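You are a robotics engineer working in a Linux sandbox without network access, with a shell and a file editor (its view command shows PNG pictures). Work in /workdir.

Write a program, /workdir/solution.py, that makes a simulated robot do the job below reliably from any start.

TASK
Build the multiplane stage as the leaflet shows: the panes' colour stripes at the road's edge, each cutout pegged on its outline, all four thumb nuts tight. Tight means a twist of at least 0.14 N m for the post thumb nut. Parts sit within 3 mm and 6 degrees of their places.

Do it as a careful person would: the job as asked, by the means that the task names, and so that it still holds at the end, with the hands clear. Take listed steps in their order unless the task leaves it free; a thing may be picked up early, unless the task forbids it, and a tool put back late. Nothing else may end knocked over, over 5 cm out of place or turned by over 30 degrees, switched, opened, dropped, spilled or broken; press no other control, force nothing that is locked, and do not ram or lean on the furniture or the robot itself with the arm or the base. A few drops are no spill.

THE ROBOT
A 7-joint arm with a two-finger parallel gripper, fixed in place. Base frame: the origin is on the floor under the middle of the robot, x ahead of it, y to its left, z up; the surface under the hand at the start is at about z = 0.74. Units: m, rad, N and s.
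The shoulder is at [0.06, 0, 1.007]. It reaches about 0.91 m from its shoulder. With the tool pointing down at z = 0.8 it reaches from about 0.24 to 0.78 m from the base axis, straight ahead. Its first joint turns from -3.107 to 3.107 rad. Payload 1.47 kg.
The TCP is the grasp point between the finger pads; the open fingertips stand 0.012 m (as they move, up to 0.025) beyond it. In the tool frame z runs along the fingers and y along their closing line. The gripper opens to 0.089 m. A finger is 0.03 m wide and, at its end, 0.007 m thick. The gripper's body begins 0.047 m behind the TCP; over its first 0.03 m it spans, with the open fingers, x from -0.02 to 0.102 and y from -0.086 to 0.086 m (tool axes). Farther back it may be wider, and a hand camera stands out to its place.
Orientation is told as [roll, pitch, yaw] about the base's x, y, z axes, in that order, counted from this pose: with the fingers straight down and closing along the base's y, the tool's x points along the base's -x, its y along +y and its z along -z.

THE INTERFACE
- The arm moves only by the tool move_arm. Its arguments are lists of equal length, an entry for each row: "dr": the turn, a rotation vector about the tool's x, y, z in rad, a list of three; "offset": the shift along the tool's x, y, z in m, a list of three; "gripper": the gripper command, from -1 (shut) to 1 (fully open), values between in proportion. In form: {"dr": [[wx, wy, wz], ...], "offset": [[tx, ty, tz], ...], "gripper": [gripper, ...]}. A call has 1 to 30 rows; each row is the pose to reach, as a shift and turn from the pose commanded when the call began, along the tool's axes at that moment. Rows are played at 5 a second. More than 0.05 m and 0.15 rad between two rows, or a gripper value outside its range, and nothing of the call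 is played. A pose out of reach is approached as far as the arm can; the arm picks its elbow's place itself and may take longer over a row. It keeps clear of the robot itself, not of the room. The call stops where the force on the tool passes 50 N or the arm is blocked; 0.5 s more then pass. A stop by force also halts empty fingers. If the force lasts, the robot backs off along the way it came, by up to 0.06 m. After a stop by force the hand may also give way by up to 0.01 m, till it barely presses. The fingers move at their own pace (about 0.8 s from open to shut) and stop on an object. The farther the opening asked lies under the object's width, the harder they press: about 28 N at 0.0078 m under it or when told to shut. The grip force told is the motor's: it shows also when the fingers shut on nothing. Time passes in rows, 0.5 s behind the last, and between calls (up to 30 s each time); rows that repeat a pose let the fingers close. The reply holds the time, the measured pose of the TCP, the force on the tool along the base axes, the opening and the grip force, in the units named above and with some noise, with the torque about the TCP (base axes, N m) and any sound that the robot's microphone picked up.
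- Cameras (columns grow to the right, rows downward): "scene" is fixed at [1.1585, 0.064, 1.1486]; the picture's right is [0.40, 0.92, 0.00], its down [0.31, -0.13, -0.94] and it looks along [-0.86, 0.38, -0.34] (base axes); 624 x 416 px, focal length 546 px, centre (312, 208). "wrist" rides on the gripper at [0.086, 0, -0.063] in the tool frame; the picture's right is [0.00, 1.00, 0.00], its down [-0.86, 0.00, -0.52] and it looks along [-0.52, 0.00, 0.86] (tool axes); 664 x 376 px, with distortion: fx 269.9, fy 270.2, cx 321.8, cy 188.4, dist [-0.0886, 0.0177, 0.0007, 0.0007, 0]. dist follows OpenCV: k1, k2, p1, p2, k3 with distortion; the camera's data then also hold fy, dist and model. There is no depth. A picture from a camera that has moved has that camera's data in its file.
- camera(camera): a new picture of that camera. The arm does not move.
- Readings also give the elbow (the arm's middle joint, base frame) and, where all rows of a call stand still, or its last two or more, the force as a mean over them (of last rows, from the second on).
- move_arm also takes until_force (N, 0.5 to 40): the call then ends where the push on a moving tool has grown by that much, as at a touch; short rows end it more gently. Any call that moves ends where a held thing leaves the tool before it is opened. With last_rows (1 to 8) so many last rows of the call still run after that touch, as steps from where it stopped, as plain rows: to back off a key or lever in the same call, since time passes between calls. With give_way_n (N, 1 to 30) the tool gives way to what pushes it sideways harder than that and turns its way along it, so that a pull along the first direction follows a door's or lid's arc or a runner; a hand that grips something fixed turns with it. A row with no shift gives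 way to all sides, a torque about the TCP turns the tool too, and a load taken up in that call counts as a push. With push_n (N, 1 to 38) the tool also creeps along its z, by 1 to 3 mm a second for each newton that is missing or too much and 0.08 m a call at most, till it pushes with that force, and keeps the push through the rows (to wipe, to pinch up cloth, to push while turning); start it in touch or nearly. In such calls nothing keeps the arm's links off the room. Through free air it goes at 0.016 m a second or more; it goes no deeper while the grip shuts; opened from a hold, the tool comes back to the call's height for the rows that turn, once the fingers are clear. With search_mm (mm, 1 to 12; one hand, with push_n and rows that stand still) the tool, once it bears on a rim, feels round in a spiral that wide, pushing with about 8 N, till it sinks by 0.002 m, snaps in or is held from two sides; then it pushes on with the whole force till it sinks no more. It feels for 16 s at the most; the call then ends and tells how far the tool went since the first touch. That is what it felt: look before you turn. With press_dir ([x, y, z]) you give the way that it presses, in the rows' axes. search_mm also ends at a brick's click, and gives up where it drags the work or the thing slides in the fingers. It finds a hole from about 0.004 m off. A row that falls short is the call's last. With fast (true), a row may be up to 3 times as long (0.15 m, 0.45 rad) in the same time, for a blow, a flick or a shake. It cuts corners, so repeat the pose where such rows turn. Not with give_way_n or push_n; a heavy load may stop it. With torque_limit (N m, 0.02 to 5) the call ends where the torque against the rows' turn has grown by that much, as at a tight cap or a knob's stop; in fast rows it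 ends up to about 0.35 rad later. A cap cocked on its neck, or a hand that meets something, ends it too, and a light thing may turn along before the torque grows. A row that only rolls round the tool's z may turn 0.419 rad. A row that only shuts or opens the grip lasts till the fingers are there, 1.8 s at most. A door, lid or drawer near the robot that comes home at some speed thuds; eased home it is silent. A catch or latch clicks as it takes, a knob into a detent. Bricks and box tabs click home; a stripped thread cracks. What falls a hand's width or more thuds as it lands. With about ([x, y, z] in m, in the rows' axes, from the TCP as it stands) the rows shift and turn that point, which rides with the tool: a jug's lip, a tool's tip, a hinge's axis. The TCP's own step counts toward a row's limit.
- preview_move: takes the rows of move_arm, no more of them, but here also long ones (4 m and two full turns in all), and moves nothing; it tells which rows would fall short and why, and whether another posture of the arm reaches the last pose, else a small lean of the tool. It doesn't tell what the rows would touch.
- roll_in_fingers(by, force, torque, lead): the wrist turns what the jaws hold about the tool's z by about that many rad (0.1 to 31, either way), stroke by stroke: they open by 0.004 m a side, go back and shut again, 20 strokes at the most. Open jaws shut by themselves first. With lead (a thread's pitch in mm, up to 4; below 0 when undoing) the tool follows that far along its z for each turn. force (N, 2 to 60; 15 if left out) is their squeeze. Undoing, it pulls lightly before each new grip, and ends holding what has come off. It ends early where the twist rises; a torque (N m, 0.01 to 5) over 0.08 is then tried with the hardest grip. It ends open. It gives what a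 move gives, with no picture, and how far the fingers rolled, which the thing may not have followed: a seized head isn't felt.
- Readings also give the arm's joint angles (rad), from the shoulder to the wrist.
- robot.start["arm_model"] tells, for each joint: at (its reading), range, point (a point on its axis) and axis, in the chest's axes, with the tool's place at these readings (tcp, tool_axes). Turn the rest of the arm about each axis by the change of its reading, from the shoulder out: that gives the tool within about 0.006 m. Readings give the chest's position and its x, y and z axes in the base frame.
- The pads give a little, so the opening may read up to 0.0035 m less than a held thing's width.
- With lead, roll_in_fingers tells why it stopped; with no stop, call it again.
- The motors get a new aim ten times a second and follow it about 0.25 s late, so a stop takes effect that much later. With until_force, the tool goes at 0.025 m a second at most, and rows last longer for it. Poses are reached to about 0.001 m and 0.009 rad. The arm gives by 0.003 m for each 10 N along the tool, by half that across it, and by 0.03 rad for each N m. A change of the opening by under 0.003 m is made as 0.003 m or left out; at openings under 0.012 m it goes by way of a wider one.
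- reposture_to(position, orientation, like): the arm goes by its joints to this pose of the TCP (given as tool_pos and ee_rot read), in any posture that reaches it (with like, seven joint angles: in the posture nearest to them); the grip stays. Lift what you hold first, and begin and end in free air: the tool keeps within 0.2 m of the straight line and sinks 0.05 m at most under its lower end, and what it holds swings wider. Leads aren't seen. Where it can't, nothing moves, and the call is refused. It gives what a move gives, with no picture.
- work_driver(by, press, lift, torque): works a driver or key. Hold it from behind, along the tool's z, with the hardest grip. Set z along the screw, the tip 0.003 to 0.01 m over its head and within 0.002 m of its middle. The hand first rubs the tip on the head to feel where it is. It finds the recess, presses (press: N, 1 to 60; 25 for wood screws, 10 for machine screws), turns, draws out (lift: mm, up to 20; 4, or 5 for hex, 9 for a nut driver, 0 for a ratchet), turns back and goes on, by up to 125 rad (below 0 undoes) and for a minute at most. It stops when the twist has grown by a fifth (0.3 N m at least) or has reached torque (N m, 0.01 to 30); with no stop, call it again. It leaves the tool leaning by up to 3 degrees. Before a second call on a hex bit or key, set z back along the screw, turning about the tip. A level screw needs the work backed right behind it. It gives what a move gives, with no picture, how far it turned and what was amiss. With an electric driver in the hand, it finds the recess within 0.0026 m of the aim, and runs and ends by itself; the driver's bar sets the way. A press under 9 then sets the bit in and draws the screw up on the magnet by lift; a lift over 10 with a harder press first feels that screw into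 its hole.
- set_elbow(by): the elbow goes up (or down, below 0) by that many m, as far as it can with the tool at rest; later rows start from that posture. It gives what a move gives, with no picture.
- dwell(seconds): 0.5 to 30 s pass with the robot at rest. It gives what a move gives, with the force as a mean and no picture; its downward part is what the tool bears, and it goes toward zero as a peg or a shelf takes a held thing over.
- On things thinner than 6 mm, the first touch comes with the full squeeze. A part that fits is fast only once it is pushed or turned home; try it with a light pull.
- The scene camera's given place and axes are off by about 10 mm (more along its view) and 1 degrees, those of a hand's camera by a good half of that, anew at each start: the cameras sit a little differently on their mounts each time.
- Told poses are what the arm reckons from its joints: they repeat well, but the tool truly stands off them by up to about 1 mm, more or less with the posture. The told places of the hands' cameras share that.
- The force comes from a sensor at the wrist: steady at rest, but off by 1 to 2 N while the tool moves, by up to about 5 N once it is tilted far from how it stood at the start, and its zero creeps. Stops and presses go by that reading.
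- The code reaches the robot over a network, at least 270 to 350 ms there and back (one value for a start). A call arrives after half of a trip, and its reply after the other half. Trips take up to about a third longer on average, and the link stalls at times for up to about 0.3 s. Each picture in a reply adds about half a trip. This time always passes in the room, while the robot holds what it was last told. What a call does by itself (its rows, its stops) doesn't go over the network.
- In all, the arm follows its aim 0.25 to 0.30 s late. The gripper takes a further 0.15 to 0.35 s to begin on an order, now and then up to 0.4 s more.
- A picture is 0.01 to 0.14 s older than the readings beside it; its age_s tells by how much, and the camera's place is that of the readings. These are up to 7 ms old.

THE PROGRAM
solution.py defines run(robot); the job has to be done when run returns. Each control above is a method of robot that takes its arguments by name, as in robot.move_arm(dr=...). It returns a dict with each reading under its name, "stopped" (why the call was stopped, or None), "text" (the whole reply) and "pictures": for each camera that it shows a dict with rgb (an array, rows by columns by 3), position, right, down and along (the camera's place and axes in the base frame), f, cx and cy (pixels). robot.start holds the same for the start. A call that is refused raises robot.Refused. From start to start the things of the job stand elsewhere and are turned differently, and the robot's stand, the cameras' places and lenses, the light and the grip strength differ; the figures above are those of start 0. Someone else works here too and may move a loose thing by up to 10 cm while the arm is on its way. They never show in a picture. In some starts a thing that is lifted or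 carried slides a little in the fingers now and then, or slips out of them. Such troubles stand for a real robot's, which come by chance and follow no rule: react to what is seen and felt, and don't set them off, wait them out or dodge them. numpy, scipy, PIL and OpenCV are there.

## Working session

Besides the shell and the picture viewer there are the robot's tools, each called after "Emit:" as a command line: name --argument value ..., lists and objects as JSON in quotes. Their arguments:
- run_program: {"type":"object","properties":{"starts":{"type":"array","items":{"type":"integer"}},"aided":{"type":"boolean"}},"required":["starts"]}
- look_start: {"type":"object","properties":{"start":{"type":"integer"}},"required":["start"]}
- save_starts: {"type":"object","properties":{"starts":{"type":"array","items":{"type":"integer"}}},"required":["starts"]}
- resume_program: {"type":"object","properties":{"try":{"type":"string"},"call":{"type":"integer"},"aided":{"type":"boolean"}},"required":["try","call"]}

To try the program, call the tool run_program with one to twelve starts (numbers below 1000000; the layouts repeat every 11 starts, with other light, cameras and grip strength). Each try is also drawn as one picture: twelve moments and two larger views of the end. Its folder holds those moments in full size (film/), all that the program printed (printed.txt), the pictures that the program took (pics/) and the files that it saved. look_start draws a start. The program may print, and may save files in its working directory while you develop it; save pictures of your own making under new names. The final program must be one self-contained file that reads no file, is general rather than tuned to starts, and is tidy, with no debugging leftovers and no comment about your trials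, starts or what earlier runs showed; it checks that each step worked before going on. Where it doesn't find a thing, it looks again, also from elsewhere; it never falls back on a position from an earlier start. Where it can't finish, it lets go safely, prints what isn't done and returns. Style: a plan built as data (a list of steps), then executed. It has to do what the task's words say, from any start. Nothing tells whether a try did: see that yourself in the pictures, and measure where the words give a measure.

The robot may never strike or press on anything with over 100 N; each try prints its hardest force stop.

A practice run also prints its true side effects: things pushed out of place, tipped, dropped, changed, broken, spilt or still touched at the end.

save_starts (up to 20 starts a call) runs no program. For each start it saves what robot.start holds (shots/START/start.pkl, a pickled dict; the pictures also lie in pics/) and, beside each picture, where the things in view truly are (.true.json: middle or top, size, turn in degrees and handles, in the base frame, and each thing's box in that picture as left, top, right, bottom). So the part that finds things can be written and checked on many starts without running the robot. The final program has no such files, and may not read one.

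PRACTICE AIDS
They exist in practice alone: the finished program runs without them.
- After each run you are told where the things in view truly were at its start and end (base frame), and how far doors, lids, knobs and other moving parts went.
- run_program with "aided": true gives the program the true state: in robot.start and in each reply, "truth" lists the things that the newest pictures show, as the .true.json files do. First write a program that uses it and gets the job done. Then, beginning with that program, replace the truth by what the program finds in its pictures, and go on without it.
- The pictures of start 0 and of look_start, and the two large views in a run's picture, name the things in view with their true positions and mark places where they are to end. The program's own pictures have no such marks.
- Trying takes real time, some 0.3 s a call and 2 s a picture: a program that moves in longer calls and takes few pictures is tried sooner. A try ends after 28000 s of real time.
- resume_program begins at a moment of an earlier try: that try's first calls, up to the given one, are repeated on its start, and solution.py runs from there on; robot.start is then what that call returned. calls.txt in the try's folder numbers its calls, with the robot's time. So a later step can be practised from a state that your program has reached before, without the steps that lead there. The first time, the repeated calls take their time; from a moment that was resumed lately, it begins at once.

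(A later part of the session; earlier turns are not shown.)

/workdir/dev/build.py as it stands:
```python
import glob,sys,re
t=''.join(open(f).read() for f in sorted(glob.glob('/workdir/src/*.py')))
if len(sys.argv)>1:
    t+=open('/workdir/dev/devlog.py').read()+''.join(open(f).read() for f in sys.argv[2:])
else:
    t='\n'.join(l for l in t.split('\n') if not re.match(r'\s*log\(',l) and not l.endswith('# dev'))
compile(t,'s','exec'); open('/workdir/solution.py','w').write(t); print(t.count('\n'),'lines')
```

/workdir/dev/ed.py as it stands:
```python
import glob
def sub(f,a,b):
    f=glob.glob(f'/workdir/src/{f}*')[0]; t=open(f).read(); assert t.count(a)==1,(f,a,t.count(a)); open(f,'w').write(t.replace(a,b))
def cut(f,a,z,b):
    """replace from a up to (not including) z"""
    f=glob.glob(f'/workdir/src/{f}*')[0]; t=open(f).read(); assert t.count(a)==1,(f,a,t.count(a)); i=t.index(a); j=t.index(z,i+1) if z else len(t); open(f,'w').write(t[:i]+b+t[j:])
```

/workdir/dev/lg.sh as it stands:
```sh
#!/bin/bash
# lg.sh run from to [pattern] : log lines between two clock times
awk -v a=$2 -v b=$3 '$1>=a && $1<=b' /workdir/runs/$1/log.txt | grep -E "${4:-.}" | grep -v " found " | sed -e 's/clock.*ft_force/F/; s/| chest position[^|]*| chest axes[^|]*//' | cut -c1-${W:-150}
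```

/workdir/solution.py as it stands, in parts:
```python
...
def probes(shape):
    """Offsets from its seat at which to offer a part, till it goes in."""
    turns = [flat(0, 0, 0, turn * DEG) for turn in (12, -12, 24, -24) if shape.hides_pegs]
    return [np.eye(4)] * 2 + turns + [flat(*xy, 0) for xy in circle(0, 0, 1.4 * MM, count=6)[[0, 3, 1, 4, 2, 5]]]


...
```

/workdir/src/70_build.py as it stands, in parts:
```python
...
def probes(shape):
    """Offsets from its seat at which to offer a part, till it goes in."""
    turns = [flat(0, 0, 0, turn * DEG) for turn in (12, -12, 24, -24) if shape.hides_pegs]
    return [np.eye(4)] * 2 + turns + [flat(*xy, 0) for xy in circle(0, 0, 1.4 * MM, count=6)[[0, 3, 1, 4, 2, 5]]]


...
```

```bash
cd /workdir/dev; W=130 ./lg.sh 022_start96 430 830 | grep -v "lower \|stage \|pane \|settled" | head -70; echo; W=230 ./lg.sh 022_start93 715 790 | head -30
```

```text
 435 p54 refit tall riser 0.944 0.908 0.907 [-0.1 -0.6 0.0 -3.5 -0.2 0.7] tilt 0.2
 437 p55 refit tall riser 0.892 0.909 0.914 [0.1 0.0 -0.2 -0.9 -1.4 0.6] tilt 0.0962
 443 p55 gripped 0.018 0.018 [0.1 -0.2 -1.1 1.3 -4.4 -3.3]
 446 p56 hold 0.666 [0.1 0.2 0.6 0.5 5.4 2.0] slid 0.747 [-1.1 0.3 2.2 -0.4 -8.7 3.4]
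 446 p56 INSERT tall riser(-74,0) 0.0502
 452 p57 hold 0.627 [0.0 0.1 0.5 0.3 6.2 2.6] slid 0.707 [-1.1 0.2 2.0 -0.1 -7.4 3.7]
 457 p57 entered -7.27
 465 p57 home [0.5 0.1 0.3 -0.5 -2.2 -2.3]
 470 p58 seated? tall riser 0.8 0.839 [0.0 0.1 -0.0 0.7 -0.0 -2.8]
 470 p58 STEP blue pane(0,0) 0.0873
 473 p59 refit first 0.523 0.745
 476 p60 refit first 0.495 0.75
 482 p60 gripped 0.0121 0.012 [-0.1 0.7 -0.9 -1.6 -1.1 3.3]
 486 p61 hold 0.595 [0.6 -0.0 0.7 -1.9 0.5 -2.1] slid 0.601 [0.7 0.0 0.8 -2.3 0.5 -3.8]
 486 p61 INSERT blue pane(0,0) 0.0464
 491 p62 hold 0.673 [0.7 0.0 0.8 -1.1 -0.4 -4.9] slid 0.683 [0.7 0.1 0.9 -1.9 -0.5 -6.5]
 497 p62 entered -7.53
 504 p62 home [0.1 -0.2 -0.2 -4.5 2.4 -2.4]
 510 p63 STEP sun(36,32) 0.831
 510 p63 TAKE sun <-69.5 -201.1 5.2 y138.8 t5.7> g0,0/119 f0 l0 d6
 518 p64 refit sun 0.857 0.917 0.917 [-0.2 -0.6 0.1 5.0 -3.0 -0.4] tilt 5.98
 520 p65 refit sun 0.854 0.912 0.905 [-0.2 0.0 -0.1 -0.0 -7.4 -0.8] tilt 5.91
 526 p65 gripped 0.0319 0.032 [-0.5 0.1 0.8 1.3 2.6 2.0]
 530 p66 hold 0.727 [-0.1 0.2 0.1 0.1 7.2 -0.0] slid 0.739 [-0.1 0.2 0.0 1.3 14.8 -0.2]
 530 p66 PUT DOWN <167.4 -52.3 5.7 y180.0 t21.0>
 535 p67 hold 0.704 [-0.1 0.2 0.1 1.8 4.8 0.0] slid 0.723 [-0.1 0.2 0.1 7.4 10.9 -1.4]
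 542 p67 put down at 0.0832
 570 p70 INSPECT sun 0.789 0.909 0 <160.3 -56.1 3.7 y166.3 t0.3>
 570 p70 STEP sun(36,32) 0.0462
 570 p70 TAKE sun <160.3 -56.1 4.1 y-150.0 t0.0> g0,0/135 f0 l0 d6
 578 p71 refit sun 0.78 0.858 0.859 [0.2 -0.5 0.2 0.3 3.8 0.8] tilt 0.218
 581 p72 refit sun 0.81 0.861 0.871 [0.1 -0.0 0.0 0.1 1.4 1.2] tilt 0.0804
 587 p72 gripped 0.0319 0.032 [-0.3 0.2 0.5 -5.8 -1.5 -1.9]
 590 p73 hold 0.532 [0.2 0.0 0.6 0.1 4.2 -0.0] slid 0.668 [-0.5 0.1 1.5 0.4 16.8 0.1]
 590 p73 INSERT sun(36,32) 0.0135
 595 p74 hold 0.666 [-0.1 0.1 -0.0 1.2 -0.7 0.0] slid 0.677 [-0.1 0.1 -0.1 5.9 -1.4 -0.1]
 600 p74 entered -1.83
 601 p75 hold 0.687 [-0.1 0.1 -0.0 0.9 -0.4 -0.0] slid 0.689 [-0.1 0.1 -0.1 3.9 -0.8 -0.1]
 608 p75 entered -3.2
 609 p75 home [-0.2 -0.0 2.8 3.5 0.1 3.6]
 610 p76 hold 0.675 [-0.1 0.1 -0.1 0.9 -1.0 -0.0] slid 0.678 [-0.2 0.1 -0.0 3.5 -4.4 0.0]
 616 p76 entered -2.55
 618 p76 home [-0.5 0.1 3.4 1.2 1.7 0.5]
 619 p77 hold 0.709 [-0.1 0.0 -0.0 0.2 -4.0 -0.0] slid 0.721 [-0.1 0.0 0.1 1.6 -10.5 0.0]
 625 p77 entered -0.949
 626 p78 hold 0.718 [-0.1 0.0 -0.1 0.2 -3.1 -0.0] slid 0.719 [-0.1 0.0 -0.1 0.9 -6.6 -0.1]
 633 p78 entered -0.808
 634 p79 hold 0.7 [-0.1 -0.0 -0.0 0.1 -4.6 0.1] slid 0.715 [-0.1 0.0 0.1 0.8 -12.1 0.2]
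 640 p79 entered -0.996
 641 p80 hold 0.659 [-0.1 0.0 -0.1 -0.0 -1.0 -0.0] slid 0.661 [-0.2 0.0 -0.0 -0.2 -4.4 -0.0]
 647 p80 entered -0.782
 649 p81 hold 0.664 [-0.1 0.1 -0.1 1.2 -0.8 -0.0] slid 0.674 [-0.1 0.1 -0.1 5.3 -2.1 -0.2]
 654 p81 entered -2.16
 655 p82 hold 0.69 [-0.1 0.1 -0.1 0.9 -2.6 -0.1] slid 0.698 [-0.1 0.1 -0.1 3.8 -6.3 -0.3]
 661 p82 entered -2.49
 662 p83 hold 0.701 [-0.1 0.1 -0.1 0.9 -2.7 -0.0] slid 0.708 [-0.1 0.1 -0.1 3.9 -6.6 -0.1]
 668 p83 entered -1.84
 669 p84 hold 0.691 [-0.1 0.1 -0.1 1.1 -2.4 -0.0] slid 0.7 [-0.1 0.1 -0.1 5.4 -6.5 -0.1]
 675 p84 entered -2.71
 677 p84 home [0.5 0.7 3.2 3.5 0.3 -0.2]
 678 p85 hold 0.712 [-0.1 0.1 -0.1 1.1 -3.0 -0.0] slid 0.719 [-0.1 0.1 -0.1 4.9 -7.4 -0.1]
 685 p85 entered -1.51
 686 p85 TROUBLE the sun would not go into its seat
 686 p85 PUT DOWN <-66.4 -218.2 3.1 y-180.0 t21.0>
 722 p86 hold 0.705 [0.0 -0.0 -0.1 0.0 -6.1 -0.0] slid 0.72 [-0.1 0.0 0.1 0.9 -21.7 -0.0]
 729 p86 put down at 0.0415
 758 p89 INSPECT sun 0.825 0.883 0 <-66.0 -218.3 3.1 y67.3 t21.6>
 783 p93 straightened [-0.124, 0.269, -1.201, 1.932, 0.663, 1.112, -1.602] [-1.239, 0.08, 0.01, 1.901, 0.37, 1.07, -1.384] None
 791 p96 relocate [np.float64(0.79), np.float64(0.79), np.float64(0.24), np.float64(0.18)] [-0.1 0.9 -0.1 -0.1 -0.0 0.1]
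 791 p96 gone medium riser 0.0317 0.28

 715 p92 refit medium riser 0.708 0.803 0.775 [0.2 -0.1 -0.8 0.4 -0.1 -0.5] tilt 0.0258
 721 p92 gripped 0.018 0.018 [-0.2 -0.4 -0.3 -2.8 -2.5 0.1]
 725 p93 hold 0.603 [0.1 -0.2 0.5 0.3 1.7 -0.8] slid 0.628 [-0.5 -0.2 1.2 0.1 -3.8 -0.3]
 725 p93 INSERT medium riser(-74,0) 0.0394
 731 p94 hold 0.592 [0.1 -0.2 0.5 0.3 1.9 -0.8] slid 0.619 [-0.6 -0.2 1.3 0.3 -4.3 0.0]
 731 p94 stage 0.754 220 [-0.2 -0.2 -0.0 0.0 0.0 -0.1]
 733 p94 settled 0.281
 736 p94 lower False -0.767 [-0.9 -0.6 -0.1] [0.07, -0.13, 0.01]
 736 p94 entered -7.77
 739 p94 lower False -0.235 [-1.1 -0.4 -0.1] [0.06, -0.15, 0.02]
 741 p94 lower True 1.8 [-0.5 -0.4 0.6] [0.01, -0.07, 0.01]
 743 p94 lower True 1.8 [-0.6 0.1 0.5] [-0.02, -0.1, 0.02]
 743 p94 home [-0.1 0.3 -0.5 2.3 1.7 -0.9]
 748 p95 seated? medium riser 0.524 0.615 [0.2 0.5 -0.2 1.6 0.0 -2.3]
 748 p95 STEP green pane(0,0) 4.21
 748 p95 TAKE green pane <-350.8 -175.4 -1.1 y-166.2 t7.3> g97,0/0 f1 l0 d12
 753 p96 refit green pane 0.653 0.728 0.728 [-0.3 -0.3 -0.4 -1.0 9.1 -0.8] tilt 6.82
 756 p96 off aim [0.6 0.9 10.7 -3.8 -0.4 -0.6] opening: 0.0227 | grasp_force: 0.2 | joint angles: [2.882, -0.091, -0.803, 2.566, -0.264, 0.716, 0.48] | elbow: [0.0599, 0.0391, 1.3019] | out of reach, approached as far as the arm c
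 756 p96 TROUBLE the arm fell short
 756 p96 STEP green pane(0,0) 6.38
 756 p96 TAKE green pane <-351.1 -175.7 -1.6 y-166.3 t6.8> g97,0/0 f1 l-20 d12
 763 p96 off aim [1.9 -9.8 -1.6 186.8 48.2 24.0] ing: 0.0227 | grasp_force: 0.1 | joint angles: [2.667, -0.127, -0.578, 2.311, -0.141, 1.148, 0.37] | elbow: [0.0679, 0.0279, 1.3029] | out of reach, approached as far as the arm can
 764 p96 off aim [2.0 -9.8 -1.5 186.8 48.2 24.0] ng: 0.0227 | grasp_force: 0.0 | joint angles: [2.667, -0.129, -0.576, 2.311, -0.143, 1.148, 0.372] | elbow: [0.0679, 0.0279, 1.3029] | out of reach, approached as far as the arm can
 764 p96 TROUBLE the arm fell short
 764 p96 STEP green pane(0,0) 8.11
 764 p96 TAKE green pane <-351.1 -175.7 -1.6 y-166.3 t6.8> g-97,0/0 f1 l0 d12
 775 p96 straightened [2.381, -0.372, -0.775, 2.491, -0.463, 0.979, 0.108] [1.503, -0.312, 0.065, 2.457, -0.127, 0.991, -0.171] None
 777 p97 refit green pane 0.625 0.694 0.693 [0.2 0.0 -0.2 -0.8 -13.2 3.8] tilt 7.58
 779 p98 refit green pane 0.603 0.693 0.7 [-0.0 0.1 -0.8 0.6 0.3 0.9] tilt 7.56
 785 p98 gripped 0.0119 0.012 [0.1 -0.0 0.7 0.4 -5.9 -1.1]
```

```bash
cd /workdir/dev; export OMP_NUM_THREADS=1; python - <<'EOF'
from ed import *
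sub('70','for turn in (12, -12, 24, -24) if shape.hides_pegs]','for turn in (7, -7, 14, -14, 22, -22) if shape.hides_pegs]')
EOF
cat data.py | head -30; (timeout 550 python mock.py 3 1 0.15 > ../tmp/mk1.txt 2>&1 &  timeout 550 python mock.py 7 2 0.15 > ../tmp/mk2.txt 2>&1; wait); cat ../tmp/mk1.txt ../tmp/mk2.txt
```

```text
from common import *
def load(g,k):
    f=sorted(glob.glob(f'/workdir/runs/*_start{k}/data.pkl'))[-1]; d=pickle.load(open(f,'rb')); V=[]
    for tag,p,op,tr in d['log']:
        v=g['View'](p,d['eye']); v.tool=v.told@g['inv'](g['MOUNT']); v=v.hidden_by(v.tool,np.vstack([g['finger_boxes'](op+.001),g['BODY_BOXES'][:1]])); v.tag=tag; V.append(v)
    d['V']=V
    d['S']=g['fit_edges'](g['SHAPES']['base'].edges,d['S'],V,[.02,.02,.003,.001,.001,.1],(4,3,2,2,2),eye_sigma=[.006]*3+[.012]*3).T
    th=json.load(open(glob.glob(f'/workdir/shots/{k%11}/pics/*wrist.true.json')[0]))['things']
    def nm(n):
        return n.replace(' cutout','').replace('skating ','').replace('post ','') if 'pane' not in n else n.split()[2]+' pane'
    d['things']=[dict(t,name=nm(t['name'])) for t in th]
    return d
L 3 seed 1 The stage is built and its four nuts are tight.
t 1325 cpu 69 troubles None
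   drops 0 hits {}
L 7 seed 2 The stage is built and its four nuts are tight.
t 1686 cpu 117 troubles ['the thumb nut slipped out of the fingers', 'the house slipped out of the fingers', 'the house slipped out of the fingers', 'the low riser slipped out of the fingers']
   drops 4 hits {}
```

```bash
cd /workdir; python dev/build.py dev; python -c "import ast;ast.parse(open('solution.py').read())"; wc solution.py; tail -5 solution.py; df -h /workdir | tail -1; du -sh runs
```

```text
2304 lines
  2304  15154 119917 solution.py
def dev_end(b):
    print("t", round(b.arm.reading["clock"]), "cpu", round(_time.process_time()), "troubles", _B.get("t"))
def state(tag, arm, tips):
    r = arm.reading
    log("  ", tag, "q7", r["joint angles"][6], (apply(arm.T, (0, 0, tip_reach(0.0205))) - tips[:3, 3]) * 1000, "F", np.array(r["ft_force"]), "M", np.array(r["ft_torque"]) * 100, arm.opening * 1000, r["grasp_force"], r["stopped"])
/dev/vda        252G  6.4G   75G   8% /
4.8G	runs
```

Emit:
run_program --starts '[103,104,105,106,107,108,109,110,111,112,113,114]' --aided true

```text
start 103: the program ran to its end; ended at 2397 s after 1132 calls; force stops 0; side effects: none; picture: runs/027_start103/film.png
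truly, at the start (base frame, m): tall riser middle [0.488, -0.451, 0.755], turned 119.0 degrees; tall riser middle [0.52, -0.305, 0.764], turned -90.0 degrees; pane with blue grips middle [0.685, -0.255, 0.765], turned -90.0 degrees; cloud cutout middle [0.569, -0.05, 0.755], turned -28.0 degrees; sun cutout middle [0.465, 0.066, 0.756], turned -21.0 degrees; medium riser middle [0.459, -0.141, 0.761], turned 72.0 degrees; medium riser middle [0.52, -0.265, 0.761], turned -90.0 degrees; pane with green grips middle [0.515, 0.255, 0.765], turned -90.0 degrees; house cutout middle [0.473, 0.01, 0.758], turned -90.0 degrees; tree cutout middle [0.545, 0.095, 0.758], turned -90.0 degrees; low riser middle [0.52, -0.225, 0.758], turned -90.0 degrees; low riser middle [0.461, -0.35, 0.758], turned 86.0 degrees; pane with purple grips middle [0.685, 0.255, 0.765], turned -90.0 degrees; skating cat cutout middle [0.473, -0.075, 0.758], turned -90.0 degrees; ramp cutout middle [0.546, 0.011, 0.758], turned -90.0 degrees; post thumb nut middle [0.632, 0.117, 0.755], turned -90.0 degrees
truly, at the end (base frame, m): tall riser middle [0.67, -0.073, 0.774], turned 90.0 degrees; tall riser middle [0.669, 0.075, 0.774], turned -90.0 degrees; pane with blue grips middle [0.67, 0.0, 0.797], turned -90.0 degrees; cloud cutout middle [0.702, 0.031, 0.793], turned -90.0 degrees; sun cutout middle [0.703, -0.035, 0.793], turned -90.0 degrees; medium riser middle [0.67, -0.073, 0.804], turned 90.0 degrees; medium riser middle [0.669, 0.075, 0.804], turned -90.0 degrees; pane with green grips middle [0.67, 0.001, 0.824], turned -90.0 degrees; house cutout middle [0.674, 0.039, 0.82], turned -90.0 degrees; tree cutout middle [0.67, -0.039, 0.82], turned -90.0 degrees; low riser middle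 [0.669, -0.074, 0.828], turned -90.0 degrees; low riser middle [0.669, 0.074, 0.827], turned 90.0 degrees; pane with purple grips middle [0.669, 0.0, 0.844], turned -90.0 degrees; skating cat cutout middle [0.651, 0.016, 0.84], turned -90.0 degrees; ramp cutout middle [0.635, -0.03, 0.841], turned -90.0 degrees; post thumb nut middle [0.621, 0.074, 0.846], turned -68.0 degrees
The stage is built and its four nuts are tight.
t 2397 cpu 353 troubles ["the tall riser isn't where it was", 'the thumb nut has something in the way of the fingers', 'the thumb nut would not go into its seat']

start 104: the program ran to its end; ended at 1948 s after 960 calls; force stops 0; side effects: none; picture: runs/027_start104/film.png
truly, at the start (base frame, m): tall riser middle [0.535, 0.37, 0.764], turned 0.0 degrees; tall riser middle [0.655, 0.37, 0.764], turned 0.0 degrees; pane with blue grips middle [0.605, 0.535, 0.765], turned 0.0 degrees; cloud cutout middle [0.434, 0.418, 0.757], turned -102.0 degrees; sun cutout middle [0.252, 0.295, 0.756], turned 170.0 degrees; medium riser middle [0.495, 0.37, 0.761], turned 0.0 degrees; medium riser middle [0.62, 0.394, 0.761], turned 3.0 degrees; pane with green grips middle [-0.002, 0.345, 0.762], turned -166.0 degrees; house cutout middle [0.34, 0.323, 0.758], turned 0.0 degrees; tree cutout middle [0.226, 0.362, 0.755], turned -167.0 degrees; low riser middle [0.575, 0.37, 0.758], turned 0.0 degrees; low riser middle [0.803, 0.395, 0.749], turned -151.0 degrees; pane with purple grips middle [0.095, 0.535, 0.765], turned 0.0 degrees; skating cat cutout middle [0.426, 0.323, 0.758], turned 0.0 degrees; ramp cutout middle [0.339, 0.396, 0.758], turned 0.0 degrees; post thumb nut middle [0.239, 0.493, 0.755], turned 160.0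 degrees
truly, at the end (base frame, m): tall riser middle [0.425, 0.52, 0.774], turned 0.0 degrees; tall riser middle [0.277, 0.52, 0.774], turned 0.0 degrees; pane with blue grips middle [0.351, 0.52, 0.797], turned -1.0 degrees; cloud cutout middle [0.321, 0.551, 0.793], turned -1.0 degrees; sun cutout middle [0.387, 0.552, 0.793], turned 179.0 degrees; medium riser middle [0.424, 0.52, 0.804], turned 0.0 degrees; medium riser middle [0.277, 0.519, 0.804], turned 0.0 degrees; pane with green grips middle [0.351, 0.519, 0.824], turned 0.0 degrees; house cutout middle [0.313, 0.523, 0.82], turned 0.0 degrees; tree cutout middle [0.391, 0.519, 0.82], turned -1.0 degrees; low riser middle [0.425, 0.52, 0.828], turned 0.0 degrees; low riser middle [0.277, 0.52, 0.827], turned 0.0 degrees; pane with purple grips middle [0.351, 0.519, 0.844], turned 0.0 degrees; skating cat cutout middle [0.336, 0.501, 0.84], turned 0.0 degrees; ramp cutout middle [0.382, 0.484, 0.84], turned 0.0 degrees; post thumb nut middle [0.277, 0.472, 0.846], turned 95.0 degrees
The stage is built and its four nuts are tight.
t 1948 cpu 201 troubles ['the arm fell short', 'the arm fell short']

start 105: the program ran to its end; ended at 2057 s after 972 calls; force stops 0; side effects: none; picture: runs/027_start105/film.png
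truly, at the start (base frame, m): tall riser middle [0.51, 0.507, 0.764], turned -172.0 degrees; tall riser middle [0.655, 0.37, 0.764], turned 0.0 degrees; pane with blue grips middle [0.703, 0.538, 0.762], turned 179.0 degrees; cloud cutout middle [0.425, 0.396, 0.758], turned 0.0 degrees; sun cutout middle [0.19, 0.29, 0.756], turned -30.0 degrees; medium riser middle [0.495, 0.37, 0.761], turned 0.0 degrees; medium riser middle [0.615, 0.37, 0.761], turned 0.0 degrees; pane with green grips middle [0.021, 0.394, 0.765], turned 175.0 degrees; house cutout middle [0.322, 0.271, 0.75], turned 99.0 degrees; tree cutout middle [0.21, 0.371, 0.755], turned -91.0 degrees; low riser middle [0.575, 0.37, 0.758], turned 0.0 degrees; low riser middle [0.733, 0.372, 0.756], turned -138.0 degrees; pane with purple grips middle [0.095, 0.535, 0.765], turned 0.0 degrees; skating cat cutout middle [0.426, 0.323, 0.758], turned 0.0 degrees; ramp cutout middle [0.317, 0.381, 0.757], turned -43.0 degrees; post thumb nut middle [0.221, 0.424, 0.755], turned -14.0 degrees
truly, at the end (base frame, m): tall riser middle [0.425, 0.519, 0.774], turned 179.0 degrees; tall riser middle [0.278, 0.521, 0.774], turned -1.0 degrees; pane with blue grips middle [0.351, 0.519, 0.797], turned -1.0 degrees; cloud cutout middle [0.325, 0.551, 0.792], turned -1.0 degrees; sun cutout middle [0.388, 0.551, 0.793], turned -1.0 degrees; medium riser middle [0.425, 0.518, 0.804], turned -1.0 degrees; medium riser middle [0.277, 0.521, 0.804], turned -1.0 degrees; pane with green grips middle [0.351, 0.519, 0.824], turned -1.0 degrees; tree cutout middle [0.391, 0.518, 0.82], turned -1.0 degrees; low riser middle [0.426, 0.518, 0.828], turned -1.0 degrees; low riser middle [0.277, 0.52, 0.827], turned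 -1.0 degrees; pane with purple grips middle [0.351, 0.519, 0.844], turned -1.0 degrees; skating cat cutout middle [0.336, 0.501, 0.84], turned -2.0 degrees; ramp cutout middle [0.381, 0.484, 0.84], turned -1.0 degrees; post thumb nut middle [0.424, 0.471, 0.846], turned -85.0 degrees; post thumb nut middle [0.278, 0.568, 0.846], turned 124.0 degrees
The stage is built and its four nuts are tight.
t 2056 cpu 267 troubles ['the medium riser has something in the way of the fingers', 'the arm fell short', 'the thumb nut slipped out of the fingers']

start 106: the program ran to its end; ended at 2099 s after 1009 calls; force stops 0; side effects: none; picture: runs/027_start106/film.png
truly, at the start (base frame, m): tall riser middle [0.485, 0.42, 0.764], turned 0.0 degrees; tall riser middle [0.751, 0.411, 0.755], turned 19.0 degrees; pane with blue grips middle [0.555, 0.585, 0.765], turned 0.0 degrees; cloud cutout middle [0.375, 0.447, 0.758], turned 0.0 degrees; sun cutout middle [0.179, 0.327, 0.751], turned 21.0 degrees; medium riser middle [0.445, 0.42, 0.761], turned 0.0 degrees; medium riser middle [0.565, 0.42, 0.761], turned 0.0 degrees; pane with green grips middle [0.025, 0.415, 0.765], turned -174.0 degrees; house cutout middle [0.276, 0.314, 0.747], turned -136.0 degrees; tree cutout middle [0.182, 0.422, 0.755], turned 120.0 degrees; low riser middle [0.525, 0.42, 0.758], turned 0.0 degrees; low riser middle [0.645, 0.42, 0.758], turned 0.0 degrees; pane with purple grips middle [0.045, 0.585, 0.765], turned 0.0 degrees; skating cat cutout middle [0.375, 0.373, 0.758], turned 0.0 degrees; ramp cutout middle [0.289, 0.446, 0.758], turned 0.0 degrees; post thumb nut middle [0.183, 0.532, 0.755], turned 0.0 degrees
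truly, at the end (base frame, m): tall riser middle [0.374, 0.569, 0.774], turned 0.0 degrees; tall riser middle [0.226, 0.569, 0.774], turned 0.0 degrees; pane with blue grips middle [0.3, 0.569, 0.797], turned 0.0 degrees; cloud cutout middle [0.271, 0.6, 0.793], turned -1.0 degrees; sun cutout middle [0.337, 0.601, 0.793], turned -1.0 degrees; medium riser middle [0.374, 0.569, 0.804], turned 0.0 degrees; medium riser middle [0.225, 0.569, 0.804], turned 0.0 degrees; pane with green grips middle [0.299, 0.568, 0.824], turned 0.0 degrees; house cutout middle [0.261, 0.572, 0.82], turned 0.0 degrees; tree cutout middle [0.34, 0.568, 0.82], turned -1.0 degrees; low riser middle [0.374, 0.569, 0.828], turned 0.0 degrees; low riser middle [0.226, 0.57, 0.827], turned 0.0 degrees; pane with purple grips middle [0.301, 0.569, 0.844], turned 0.0 degrees; skating cat cutout middle [0.285, 0.552, 0.84], turned 0.0 degrees; ramp cutout middle [0.331, 0.535, 0.841], turned 0.0 degrees; post thumb nut middle [0.226, 0.617, 0.846], turned -59.0 degrees
The stage is built and its four nuts are tight.
t 2098 cpu 210 troubles ['the tall riser was not gripped as meant']

start 107: the program ran to its end; ended at 1980 s after 975 calls; force stops 0; side effects: none; picture: runs/027_start107/film.png
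truly, at the start (base frame, m): tall riser middle [0.32, -0.485, 0.764], turned -90.0 degrees; tall riser middle [0.332, -0.755, 0.755], turned 77.0 degrees; pane with blue grips middle [0.485, -0.555, 0.765], turned -90.0 degrees; cloud cutout middle [0.347, -0.375, 0.758], turned -90.0 degrees; sun cutout middle [0.269, -0.23, 0.757], turned -105.0 degrees; medium riser middle [0.32, -0.445, 0.761], turned -90.0 degrees; medium riser middle [0.286, -0.581, 0.761], turned -70.0 degrees; pane with green grips middle [0.315, -0.045, 0.765], turned -90.0 degrees; house cutout middle [0.273, -0.29, 0.758], turned -90.0 degrees; tree cutout middle [0.368, -0.22, 0.757], turned -101.0 degrees; low riser middle [0.32, -0.525, 0.758], turned -90.0 degrees; low riser middle [0.32, -0.645, 0.758], turned -90.0 degrees; pane with purple grips middle [0.485, 0.036, 0.764], turned 92.0 degrees; skating cat cutout middle [0.273, -0.375, 0.758], turned -90.0 degrees; ramp cutout middle [0.346, -0.289, 0.758], turned -90.0 degrees; post thumb nut middle [0.432, -0.183, 0.755], turned -90.0 degrees
truly, at the end (base frame, m): tall riser middle [0.47, -0.373, 0.774], turned -90.0 degrees; tall riser middle [0.469, -0.225, 0.774], turned 90.0 degrees; pane with blue grips middle [0.469, -0.3, 0.797], turned -90.0 degrees; cloud cutout middle [0.5, -0.269, 0.793], turned -89.0 degrees; sun cutout middle [0.503, -0.336, 0.793], turned -92.0 degrees; medium riser middle [0.471, -0.374, 0.804], turned -90.0 degrees; medium riser middle [0.47, -0.226, 0.804], turned -89.0 degrees; pane with green grips middle [0.47, -0.299, 0.824], turned -90.0 degrees; house cutout middle [0.474, -0.261, 0.82], turned -90.0 degrees; tree cutout middle [0.47, -0.339, 0.82], turned -90.0 degrees; low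 riser middle [0.47, -0.373, 0.828], turned -90.0 degrees; low riser middle [0.47, -0.225, 0.827], turned -90.0 degrees; pane with purple grips middle [0.469, -0.3, 0.844], turned -90.0 degrees; skating cat cutout middle [0.452, -0.285, 0.84], turned -90.0 degrees; ramp cutout middle [0.435, -0.331, 0.84], turned -90.0 degrees; post thumb nut middle [0.422, -0.374, 0.846], turned 34.0 degrees
The stage is built and its four nuts are tight.
t 1980 cpu 199 troubles ['the thumb nut slipped out of the fingers', "the tall riser isn't where it was"]

start 108: the program ran to its end; ended at 2886 s after 1379 calls; force stops 0; side effects: none; picture: runs/027_start108/film.png
truly, at the start (base frame, m): tall riser middle [0.535, 0.42, 0.764], turned 0.0 degrees; tall riser middle [0.735, 0.467, 0.762], turned 70.0 degrees; pane with blue grips middle [0.605, 0.585, 0.765], turned 0.0 degrees; cloud cutout middle [0.408, 0.466, 0.755], turned -1.0 degrees; sun cutout middle [0.248, 0.323, 0.747], turned -13.0 degrees; medium riser middle [0.479, 0.414, 0.761], turned -176.0 degrees; medium riser middle [0.615, 0.42, 0.761], turned 0.0 degrees; pane with green grips middle [0.095, 0.415, 0.765], turned 0.0 degrees; house cutout middle [0.338, 0.326, 0.752], turned -53.0 degrees; tree cutout middle [0.255, 0.445, 0.758], turned 0.0 degrees; low riser middle [0.575, 0.42, 0.758], turned 0.0 degrees; low riser middle [0.802, 0.361, 0.749], turned 119.0 degrees; pane with purple grips middle [0.095, 0.585, 0.765], turned 0.0 degrees; skating cat cutout middle [0.426, 0.373, 0.758], turned 0.0 degrees; ramp cutout middle [0.339, 0.446, 0.758], turned 0.0 degrees; post thumb nut middle [0.238, 0.501, 0.755], turned -96.0 degrees
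truly, at the end (base frame, m): tall riser middle [0.424, 0.57, 0.774], turned 0.0 degrees; tall riser middle [0.276, 0.569, 0.774], turned 180.0 degrees; pane with blue grips middle [0.35, 0.57, 0.797], turned 0.0 degrees; cloud cutout middle [0.32, 0.601, 0.793], turned 1.0 degrees; sun cutout middle [0.386, 0.603, 0.793], turned -179.0 degrees; medium riser middle [0.424, 0.569, 0.804], turned -180.0 degrees; medium riser middle [0.276, 0.57, 0.804], turned 0.0 degrees; pane with green grips middle [0.35, 0.569, 0.824], turned 0.0 degrees; house cutout middle [0.312, 0.573, 0.82], turned 0.0 degrees; tree cutout middle [0.39, 0.57, 0.82], turned 0.0 degrees; low riser middle [0.424, 0.57, 0.828], turned 0.0 degrees; low riser middle [0.276, 0.57, 0.827], turned 180.0 degrees; pane with purple grips middle [0.351, 0.569, 0.844], turned 0.0 degrees; skating cat cutout middle [0.335, 0.551, 0.84], turned 0.0 degrees; ramp cutout middle [0.381, 0.534, 0.84], turned 0.0 degrees; post thumb nut middle [0.276, 0.522, 0.846], turned 152.0 degrees
The stage is built and its four nuts are tight.
t 2886 cpu 499 troubles ['the tall riser slipped out of the fingers', 'the sun slipped out of the fingers', 'the cloud was not gripped as meant', 'the sun was not gripped as meant', 'the cloud would not go into its seat', 'the cloud would not go into its seat']

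start 109: the program ran to its end; ended at 2082 s after 882 calls; force stops 0; side effects: none; picture: runs/027_start109/film.png
truly, at the start (base frame, m): tall riser middle [0.535, 0.37, 0.764], turned 0.0 degrees; tall riser middle [0.655, 0.37, 0.764], turned 0.0 degrees; pane with blue grips middle [0.605, 0.535, 0.765], turned 0.0 degrees; cloud cutout middle [0.425, 0.396, 0.758], turned 0.0 degrees; sun cutout middle [0.255, 0.277, 0.751], turned 62.0 degrees; medium riser middle [0.495, 0.37, 0.761], turned 0.0 degrees; medium riser middle [0.615, 0.37, 0.761], turned 0.0 degrees; pane with green grips middle [0.095, 0.365, 0.765], turned 0.0 degrees; house cutout middle [0.338, 0.294, 0.756], turned -116.0 degrees; tree cutout middle [0.255, 0.395, 0.758], turned 0.0 degrees; low riser middle [0.575, 0.37, 0.758], turned 0.0 degrees; low riser middle [0.741, 0.399, 0.755], turned -154.0 degrees; pane with purple grips middle [0.057, 0.548, 0.763], turned -84.0 degrees; skating cat cutout middle [0.426, 0.323, 0.758], turned 0.0 degrees; ramp cutout middle [0.339, 0.396, 0.758], turned 0.0 degrees; post thumb nut middle [0.233, 0.482, 0.755], turned 0.0 degrees
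truly, at the end (base frame, m): tall riser middle [0.276, 0.52, 0.774], turned 0.0 degrees; tall riser middle [0.424, 0.521, 0.774], turned 0.0 degrees; pane with blue grips middle [0.351, 0.521, 0.797], turned 0.0 degrees; cloud cutout middle [0.322, 0.552, 0.793], turned 0.0 degrees; medium riser middle [0.425, 0.521, 0.804], turned 0.0 degrees; medium riser middle [0.277, 0.521, 0.804], turned 0.0 degrees; pane with green grips middle [0.35, 0.521, 0.824], turned 0.0 degrees; house cutout middle [0.313, 0.524, 0.82], turned 0.0 degrees; tree cutout middle [0.391, 0.521, 0.82], turned 0.0 degrees; low riser middle [0.425, 0.52, 0.828], turned 0.0 degrees; low riser middle [0.733, 0.452, 0.749], turned 178.0 degrees; pane with purple grips middle [0.057, 0.548, 0.763], turned -84.0 degrees; skating cat cutout middle [0.426, 0.323, 0.758], turned 0.0 degrees; ramp cutout middle [0.339, 0.396, 0.758], turned 0.0 degrees; post thumb nut middle [0.207, 0.466, 0.755], turned -98.0 degrees; post thumb nut middle [0.212, 0.592, 0.755], turned -149.0 degrees
Stopped, because the low riser was not gripped as meant. Not done: low riser, purple pane, ramp, cat, thumb nut, thumb nut, thumb nut, thumb nut.
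t 2082 cpu 1008 troubles ['the thumb nut slipped out of the fingers', 'the thumb nut slipped out of the fingers', 'the low riser slipped out of the fingers', 'the low riser was not gripped as meant', 'the low riser was not gripped as meant', 'the low riser was not gripped as meant', 'the low riser lies otherwise than it seemed', 'the low riser was not gripped as meant', 'the low riser was not gripped as meant', 'the low riser was not gripped as meant', 'the low riser was not gripped as meant', 'the low riser was not gripped as meant']

start 110: the program ran to its end; ended at 1713 s after 877 calls; force stops 0; side effects: none; picture: runs/027_start110/film.png
truly, at the start (base frame, m): tall riser middle [0.503, 0.392, 0.764], turned 9.0 degrees; tall riser middle [0.605, 0.37, 0.764], turned 0.0 degrees; pane with blue grips middle [0.555, 0.535, 0.765], turned 0.0 degrees; cloud cutout middle [0.357, 0.393, 0.758], turned 93.0 degrees; sun cutout middle [0.205, 0.323, 0.758], turned 0.0 degrees; medium riser middle [0.419, 0.34, 0.761], turned 175.0 degrees; medium riser middle [0.565, 0.37, 0.761], turned 0.0 degrees; pane with green grips middle [0.049, 0.344, 0.765], turned 170.0 degrees; house cutout middle [0.29, 0.323, 0.758], turned 0.0 degrees; tree cutout middle [0.205, 0.395, 0.758], turned 0.0 degrees; low riser middle [0.721, 0.486, 0.749], turned -28.0 degrees; low riser middle [0.645, 0.37, 0.758], turned 0.0 degrees; pane with purple grips middle [0.045, 0.535, 0.765], turned 0.0 degrees; skating cat cutout middle [0.376, 0.323, 0.758], turned 0.0 degrees; ramp cutout middle [0.289, 0.396, 0.758], turned 0.0 degrees; post thumb nut middle [0.184, 0.449, 0.755], turned -58.0 degrees
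truly, at the end (base frame, m): tall riser middle [0.375, 0.518, 0.774], turned 0.0 degrees; tall riser middle [0.227, 0.52, 0.774], turned -1.0 degrees; pane with blue grips middle [0.301, 0.518, 0.797], turned -1.0 degrees; cloud cutout middle [0.271, 0.55, 0.793], turned -1.0 degrees; sun cutout middle [0.337, 0.551, 0.793], turned 0.0 degrees; medium riser middle [0.227, 0.52, 0.804], turned 179.0 degrees; medium riser middle [0.375, 0.518, 0.804], turned -1.0 degrees; pane with green grips middle [0.301, 0.519, 0.824], turned -1.0 degrees; house cutout middle [0.263, 0.523, 0.82], turned -1.0 degrees; tree cutout middle [0.341, 0.518, 0.82], turned -1.0 degrees; low riser middle [0.227, 0.52, 0.827], turned -1.0 degrees; low riser middle [0.375, 0.519, 0.828], turned 0.0 degrees; pane with purple grips middle [0.302, 0.519, 0.844], turned -1.0 degrees; skating cat cutout middle [0.286, 0.502, 0.84], turned 0.0 degrees; ramp cutout middle [0.332, 0.484, 0.841], turned 0.0 degrees; post thumb nut middle [0.227, 0.568, 0.846], turned 36.0 degrees
The stage is built and its four nuts are tight.
t 1713 cpu 119 troubles None

start 111: the program ran to its end; ended at 1931 s after 925 calls; force stops 0; side effects: none; picture: runs/027_start111/film.png
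truly, at the start (base frame, m): tall riser middle [0.704, 0.038, 0.764], turned -46.0 degrees; tall riser middle [0.78, -0.111, 0.755], turned 173.0 degrees; pane with blue grips middle [0.806, 0.163, 0.765], turned -45.0 degrees; cloud cutout middle [0.581, 0.192, 0.758], turned -45.0 degrees; sun cutout middle [0.388, 0.247, 0.756], turned -34.0 degrees; medium riser middle [0.612, 0.124, 0.761], turned -45.0 degrees; medium riser middle [0.901, 0.011, 0.752], turned -40.0 degrees; pane with green grips middle [0.292, 0.449, 0.765], turned -35.0 degrees; house cutout middle [0.465, 0.214, 0.758], turned 140.0 degrees; tree cutout middle [0.44, 0.307, 0.757], turned 158.0 degrees; low riser middle [0.633, 0.043, 0.758], turned -29.0 degrees; low riser middle [0.753, -0.018, 0.758], turned -45.0 degrees; pane with purple grips middle [0.445, 0.523, 0.765], turned -45.0 degrees; skating cat cutout middle [0.529, 0.14, 0.758], turned -45.0 degrees; ramp cutout middle [0.52, 0.252, 0.758], turned -45.0 degrees; post thumb nut middle [0.439, 0.395, 0.755], turned 22.0 degrees
truly, at the end (base frame, m): tall riser middle [0.666, 0.279, 0.774], turned -45.0 degrees; tall riser middle [0.562, 0.385, 0.774], turned -46.0 degrees; pane with blue grips middle [0.614, 0.331, 0.797], turned -46.0 degrees; cloud cutout middle [0.615, 0.375, 0.793], turned -46.0 degrees; sun cutout middle [0.663, 0.329, 0.793], turned -45.0 degrees; medium riser middle [0.666, 0.278, 0.804], turned -45.0 degrees; medium riser middle [0.562, 0.384, 0.804], turned -46.0 degrees; pane with green grips middle [0.614, 0.33, 0.824], turned -45.0 degrees; house cutout middle [0.59, 0.36, 0.82], turned -45.0 degrees; tree cutout middle [0.642, 0.302, 0.82], turned -45.0 degrees; low riser middle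 [0.562, 0.383, 0.827], turned -45.0 degrees; low riser middle [0.666, 0.278, 0.828], turned -45.0 degrees; pane with purple grips middle [0.615, 0.331, 0.844], turned -46.0 degrees; skating cat cutout middle [0.591, 0.329, 0.84], turned -45.0 degrees; ramp cutout middle [0.611, 0.284, 0.841], turned -46.0 degrees; post thumb nut middle [0.597, 0.418, 0.846], turned -58.0 degrees
The stage is built and its four nuts are tight.
t 1931 cpu 154 troubles None

start 112: the program ran to its end; ended at 1924 s after 918 calls; force stops 0; side effects: none; picture: runs/027_start112/film.png
truly, at the start (base frame, m): tall riser middle [0.635, 0.37, 0.764], turned 0.0 degrees; tall riser middle [0.755, 0.37, 0.764], turned 0.0 degrees; pane with blue grips middle [0.744, 0.545, 0.765], turned 174.0 degrees; cloud cutout middle [0.525, 0.397, 0.758], turned 0.0 degrees; sun cutout middle [0.306, 0.27, 0.751], turned 101.0 degrees; medium riser middle [0.595, 0.37, 0.761], turned 0.0 degrees; medium riser middle [0.715, 0.37, 0.761], turned 0.0 degrees; pane with green grips middle [0.195, 0.365, 0.765], turned 0.0 degrees; house cutout middle [0.442, 0.282, 0.754], turned -29.0 degrees; tree cutout middle [0.355, 0.395, 0.758], turned 0.0 degrees; low riser middle [0.675, 0.37, 0.758], turned 0.0 degrees; low riser middle [0.862, 0.346, 0.754], turned -98.0 degrees; pane with purple grips middle [0.121, 0.582, 0.763], turned 76.0 degrees; skating cat cutout middle [0.525, 0.323, 0.758], turned 0.0 degrees; ramp cutout middle [0.439, 0.396, 0.758], turned 0.0 degrees; post thumb nut middle [0.296, 0.481, 0.755], turned -111.0 degrees
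truly, at the end (base frame, m): tall riser middle [0.524, 0.519, 0.774], turned 0.0 degrees; tall riser middle [0.376, 0.519, 0.774], turned -1.0 degrees; pane with blue grips middle [0.45, 0.519, 0.797], turned 0.0 degrees; cloud cutout middle [0.42, 0.551, 0.793], turned -1.0 degrees; sun cutout middle [0.486, 0.551, 0.793], turned 0.0 degrees; medium riser middle [0.523, 0.517, 0.804], turned -1.0 degrees; medium riser middle [0.376, 0.519, 0.804], turned -1.0 degrees; pane with green grips middle [0.451, 0.519, 0.824], turned 0.0 degrees; house cutout middle [0.413, 0.523, 0.82], turned -1.0 degrees; tree cutout middle [0.49, 0.519, 0.82], turned 0.0 degrees; low riser middle [0.524, 0.517, 0.828], turned -1.0 degrees; low riser middle [0.376, 0.518, 0.828], turned -1.0 degrees; pane with purple grips middle [0.45, 0.519, 0.844], turned -1.0 degrees; skating cat cutout middle [0.435, 0.501, 0.84], turned -1.0 degrees; ramp cutout middle [0.48, 0.484, 0.841], turned -1.0 degrees; post thumb nut middle [0.524, 0.47, 0.846], turned 112.0 degrees
The stage is built and its four nuts are tight.
t 1924 cpu 185 troubles None

start 113: the program ran to its end; ended at 1924 s after 947 calls; force stops 0; side effects: none; picture: runs/027_start113/film.png
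truly, at the start (base frame, m): tall riser middle [0.535, 0.42, 0.764], turned 0.0 degrees; tall riser middle [0.655, 0.42, 0.764], turned 0.0 degrees; pane with blue grips middle [0.605, 0.585, 0.765], turned 0.0 degrees; cloud cutout middle [0.437, 0.47, 0.756], turned 139.0 degrees; sun cutout middle [0.239, 0.325, 0.748], turned 6.0 degrees; medium riser middle [0.495, 0.42, 0.761], turned 0.0 degrees; medium riser middle [0.615, 0.42, 0.761], turned 0.0 degrees; pane with green grips middle [0.095, 0.415, 0.765], turned 0.0 degrees; house cutout middle [0.308, 0.366, 0.756], turned 19.0 degrees; tree cutout middle [0.255, 0.445, 0.758], turned 0.0 degrees; low riser middle [0.575, 0.42, 0.758], turned 0.0 degrees; low riser middle [0.755, 0.439, 0.755], turned -88.0 degrees; pane with purple grips middle [0.095, 0.585, 0.765], turned 0.0 degrees; skating cat cutout middle [0.426, 0.373, 0.758], turned 0.0 degrees; ramp cutout middle [0.339, 0.446, 0.758], turned 0.0 degrees; post thumb nut middle [0.233, 0.532, 0.755], turned 0.0 degrees
truly, at the end (base frame, m): tall riser middle [0.425, 0.568, 0.774], turned -1.0 degrees; tall riser middle [0.277, 0.571, 0.774], turned -1.0 degrees; pane with blue grips middle [0.351, 0.569, 0.797], turned -1.0 degrees; cloud cutout middle [0.322, 0.601, 0.793], turned -1.0 degrees; sun cutout middle [0.388, 0.602, 0.793], turned -2.0 degrees; medium riser middle [0.425, 0.568, 0.804], turned -1.0 degrees; medium riser middle [0.277, 0.57, 0.804], turned -1.0 degrees; pane with green grips middle [0.351, 0.569, 0.824], turned -1.0 degrees; house cutout middle [0.313, 0.574, 0.82], turned -1.0 degrees; tree cutout middle [0.391, 0.569, 0.82], turned -1.0 degrees; low riser middle [0.425, 0.568, 0.828], turned -1.0 degrees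; low riser middle [0.277, 0.57, 0.827], turned -1.0 degrees; pane with purple grips middle [0.351, 0.569, 0.844], turned -1.0 degrees; skating cat cutout middle [0.336, 0.551, 0.84], turned -1.0 degrees; ramp cutout middle [0.381, 0.533, 0.84], turned -1.0 degrees; post thumb nut middle [0.276, 0.522, 0.846], turned -3.0 degrees
The stage is built and its four nuts are tight.
t 1924 cpu 190 troubles ['the thumb nut slipped out of the fingers']

start 114: the program ran to its end; ended at 3319 s after 1426 calls; force stops 1, the hardest at 50 N; side effects: none; picture: runs/027_start114/film.png
truly, at the start (base frame, m): tall riser middle [0.488, -0.451, 0.755], turned 119.0 degrees; tall riser middle [0.52, -0.305, 0.764], turned -90.0 degrees; pane with blue grips middle [0.685, -0.255, 0.765], turned -90.0 degrees; cloud cutout middle [0.569, -0.05, 0.755], turned -28.0 degrees; sun cutout middle [0.465, 0.066, 0.756], turned -21.0 degrees; medium riser middle [0.459, -0.141, 0.761], turned 72.0 degrees; medium riser middle [0.52, -0.265, 0.761], turned -90.0 degrees; pane with green grips middle [0.515, 0.255, 0.765], turned -90.0 degrees; house cutout middle [0.473, 0.01, 0.758], turned -90.0 degrees; tree cutout middle [0.545, 0.095, 0.758], turned -90.0 degrees; low riser middle [0.52, -0.225, 0.758], turned -90.0 degrees; low riser middle [0.461, -0.35, 0.758], turned 86.0 degrees; pane with purple grips middle [0.685, 0.255, 0.765], turned -90.0 degrees; skating cat cutout middle [0.473, -0.075, 0.758], turned -90.0 degrees; ramp cutout middle [0.546, 0.011, 0.758], turned -90.0 degrees; post thumb nut middle [0.632, 0.117, 0.755], turned -90.0 degrees
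truly, at the end (base frame, m): tall riser middle [0.67, 0.074, 0.774], turned -90.0 degrees; tall riser middle [0.67, -0.074, 0.774], turned -90.0 degrees; pane with blue grips middle [0.67, 0.0, 0.797], turned -90.0 degrees; cloud cutout middle [0.702, 0.029, 0.793], turned -90.0 degrees; sun cutout middle [0.702, -0.036, 0.793], turned -90.0 degrees; medium riser middle [0.67, -0.074, 0.804], turned 90.0 degrees; medium riser middle [0.67, 0.073, 0.804], turned -90.0 degrees; pane with green grips middle [0.67, -0.001, 0.824], turned -90.0 degrees; house cutout middle [0.674, 0.037, 0.82], turned -90.0 degrees; tree cutout middle [0.67, -0.04, 0.82], turned -90.0 degrees; low riser middle [0.669, -0.074, 0.828], turned -90.0 degrees; low riser middle [0.669, 0.073, 0.827], turned 90.0 degrees; pane with purple grips middle [0.669, -0.001, 0.844], turned -90.0 degrees; skating cat cutout middle [0.651, 0.014, 0.84], turned -91.0 degrees; ramp cutout middle [0.635, -0.032, 0.841], turned -90.0 degrees; post thumb nut middle [0.622, -0.075, 0.846], turned 96.0 degrees
The stage is built and its four nuts are tight.
t 3319 cpu 734 troubles ["the thumb nut isn't where it was set down", 'the tall riser slipped out of the fingers', 'the tall riser slipped out of the fingers', 'the tall riser lies otherwise than it seemed', 'the tall riser slipped out of the fingers', 'the thumb nut slipped out of the fingers', 'the thumb nut slipped out of the fingers', 'the thumb nut slipped out of the fingers', 'the thumb nut lies otherwise than it seemed', 'the thumb nut was not gripped as meant']
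```

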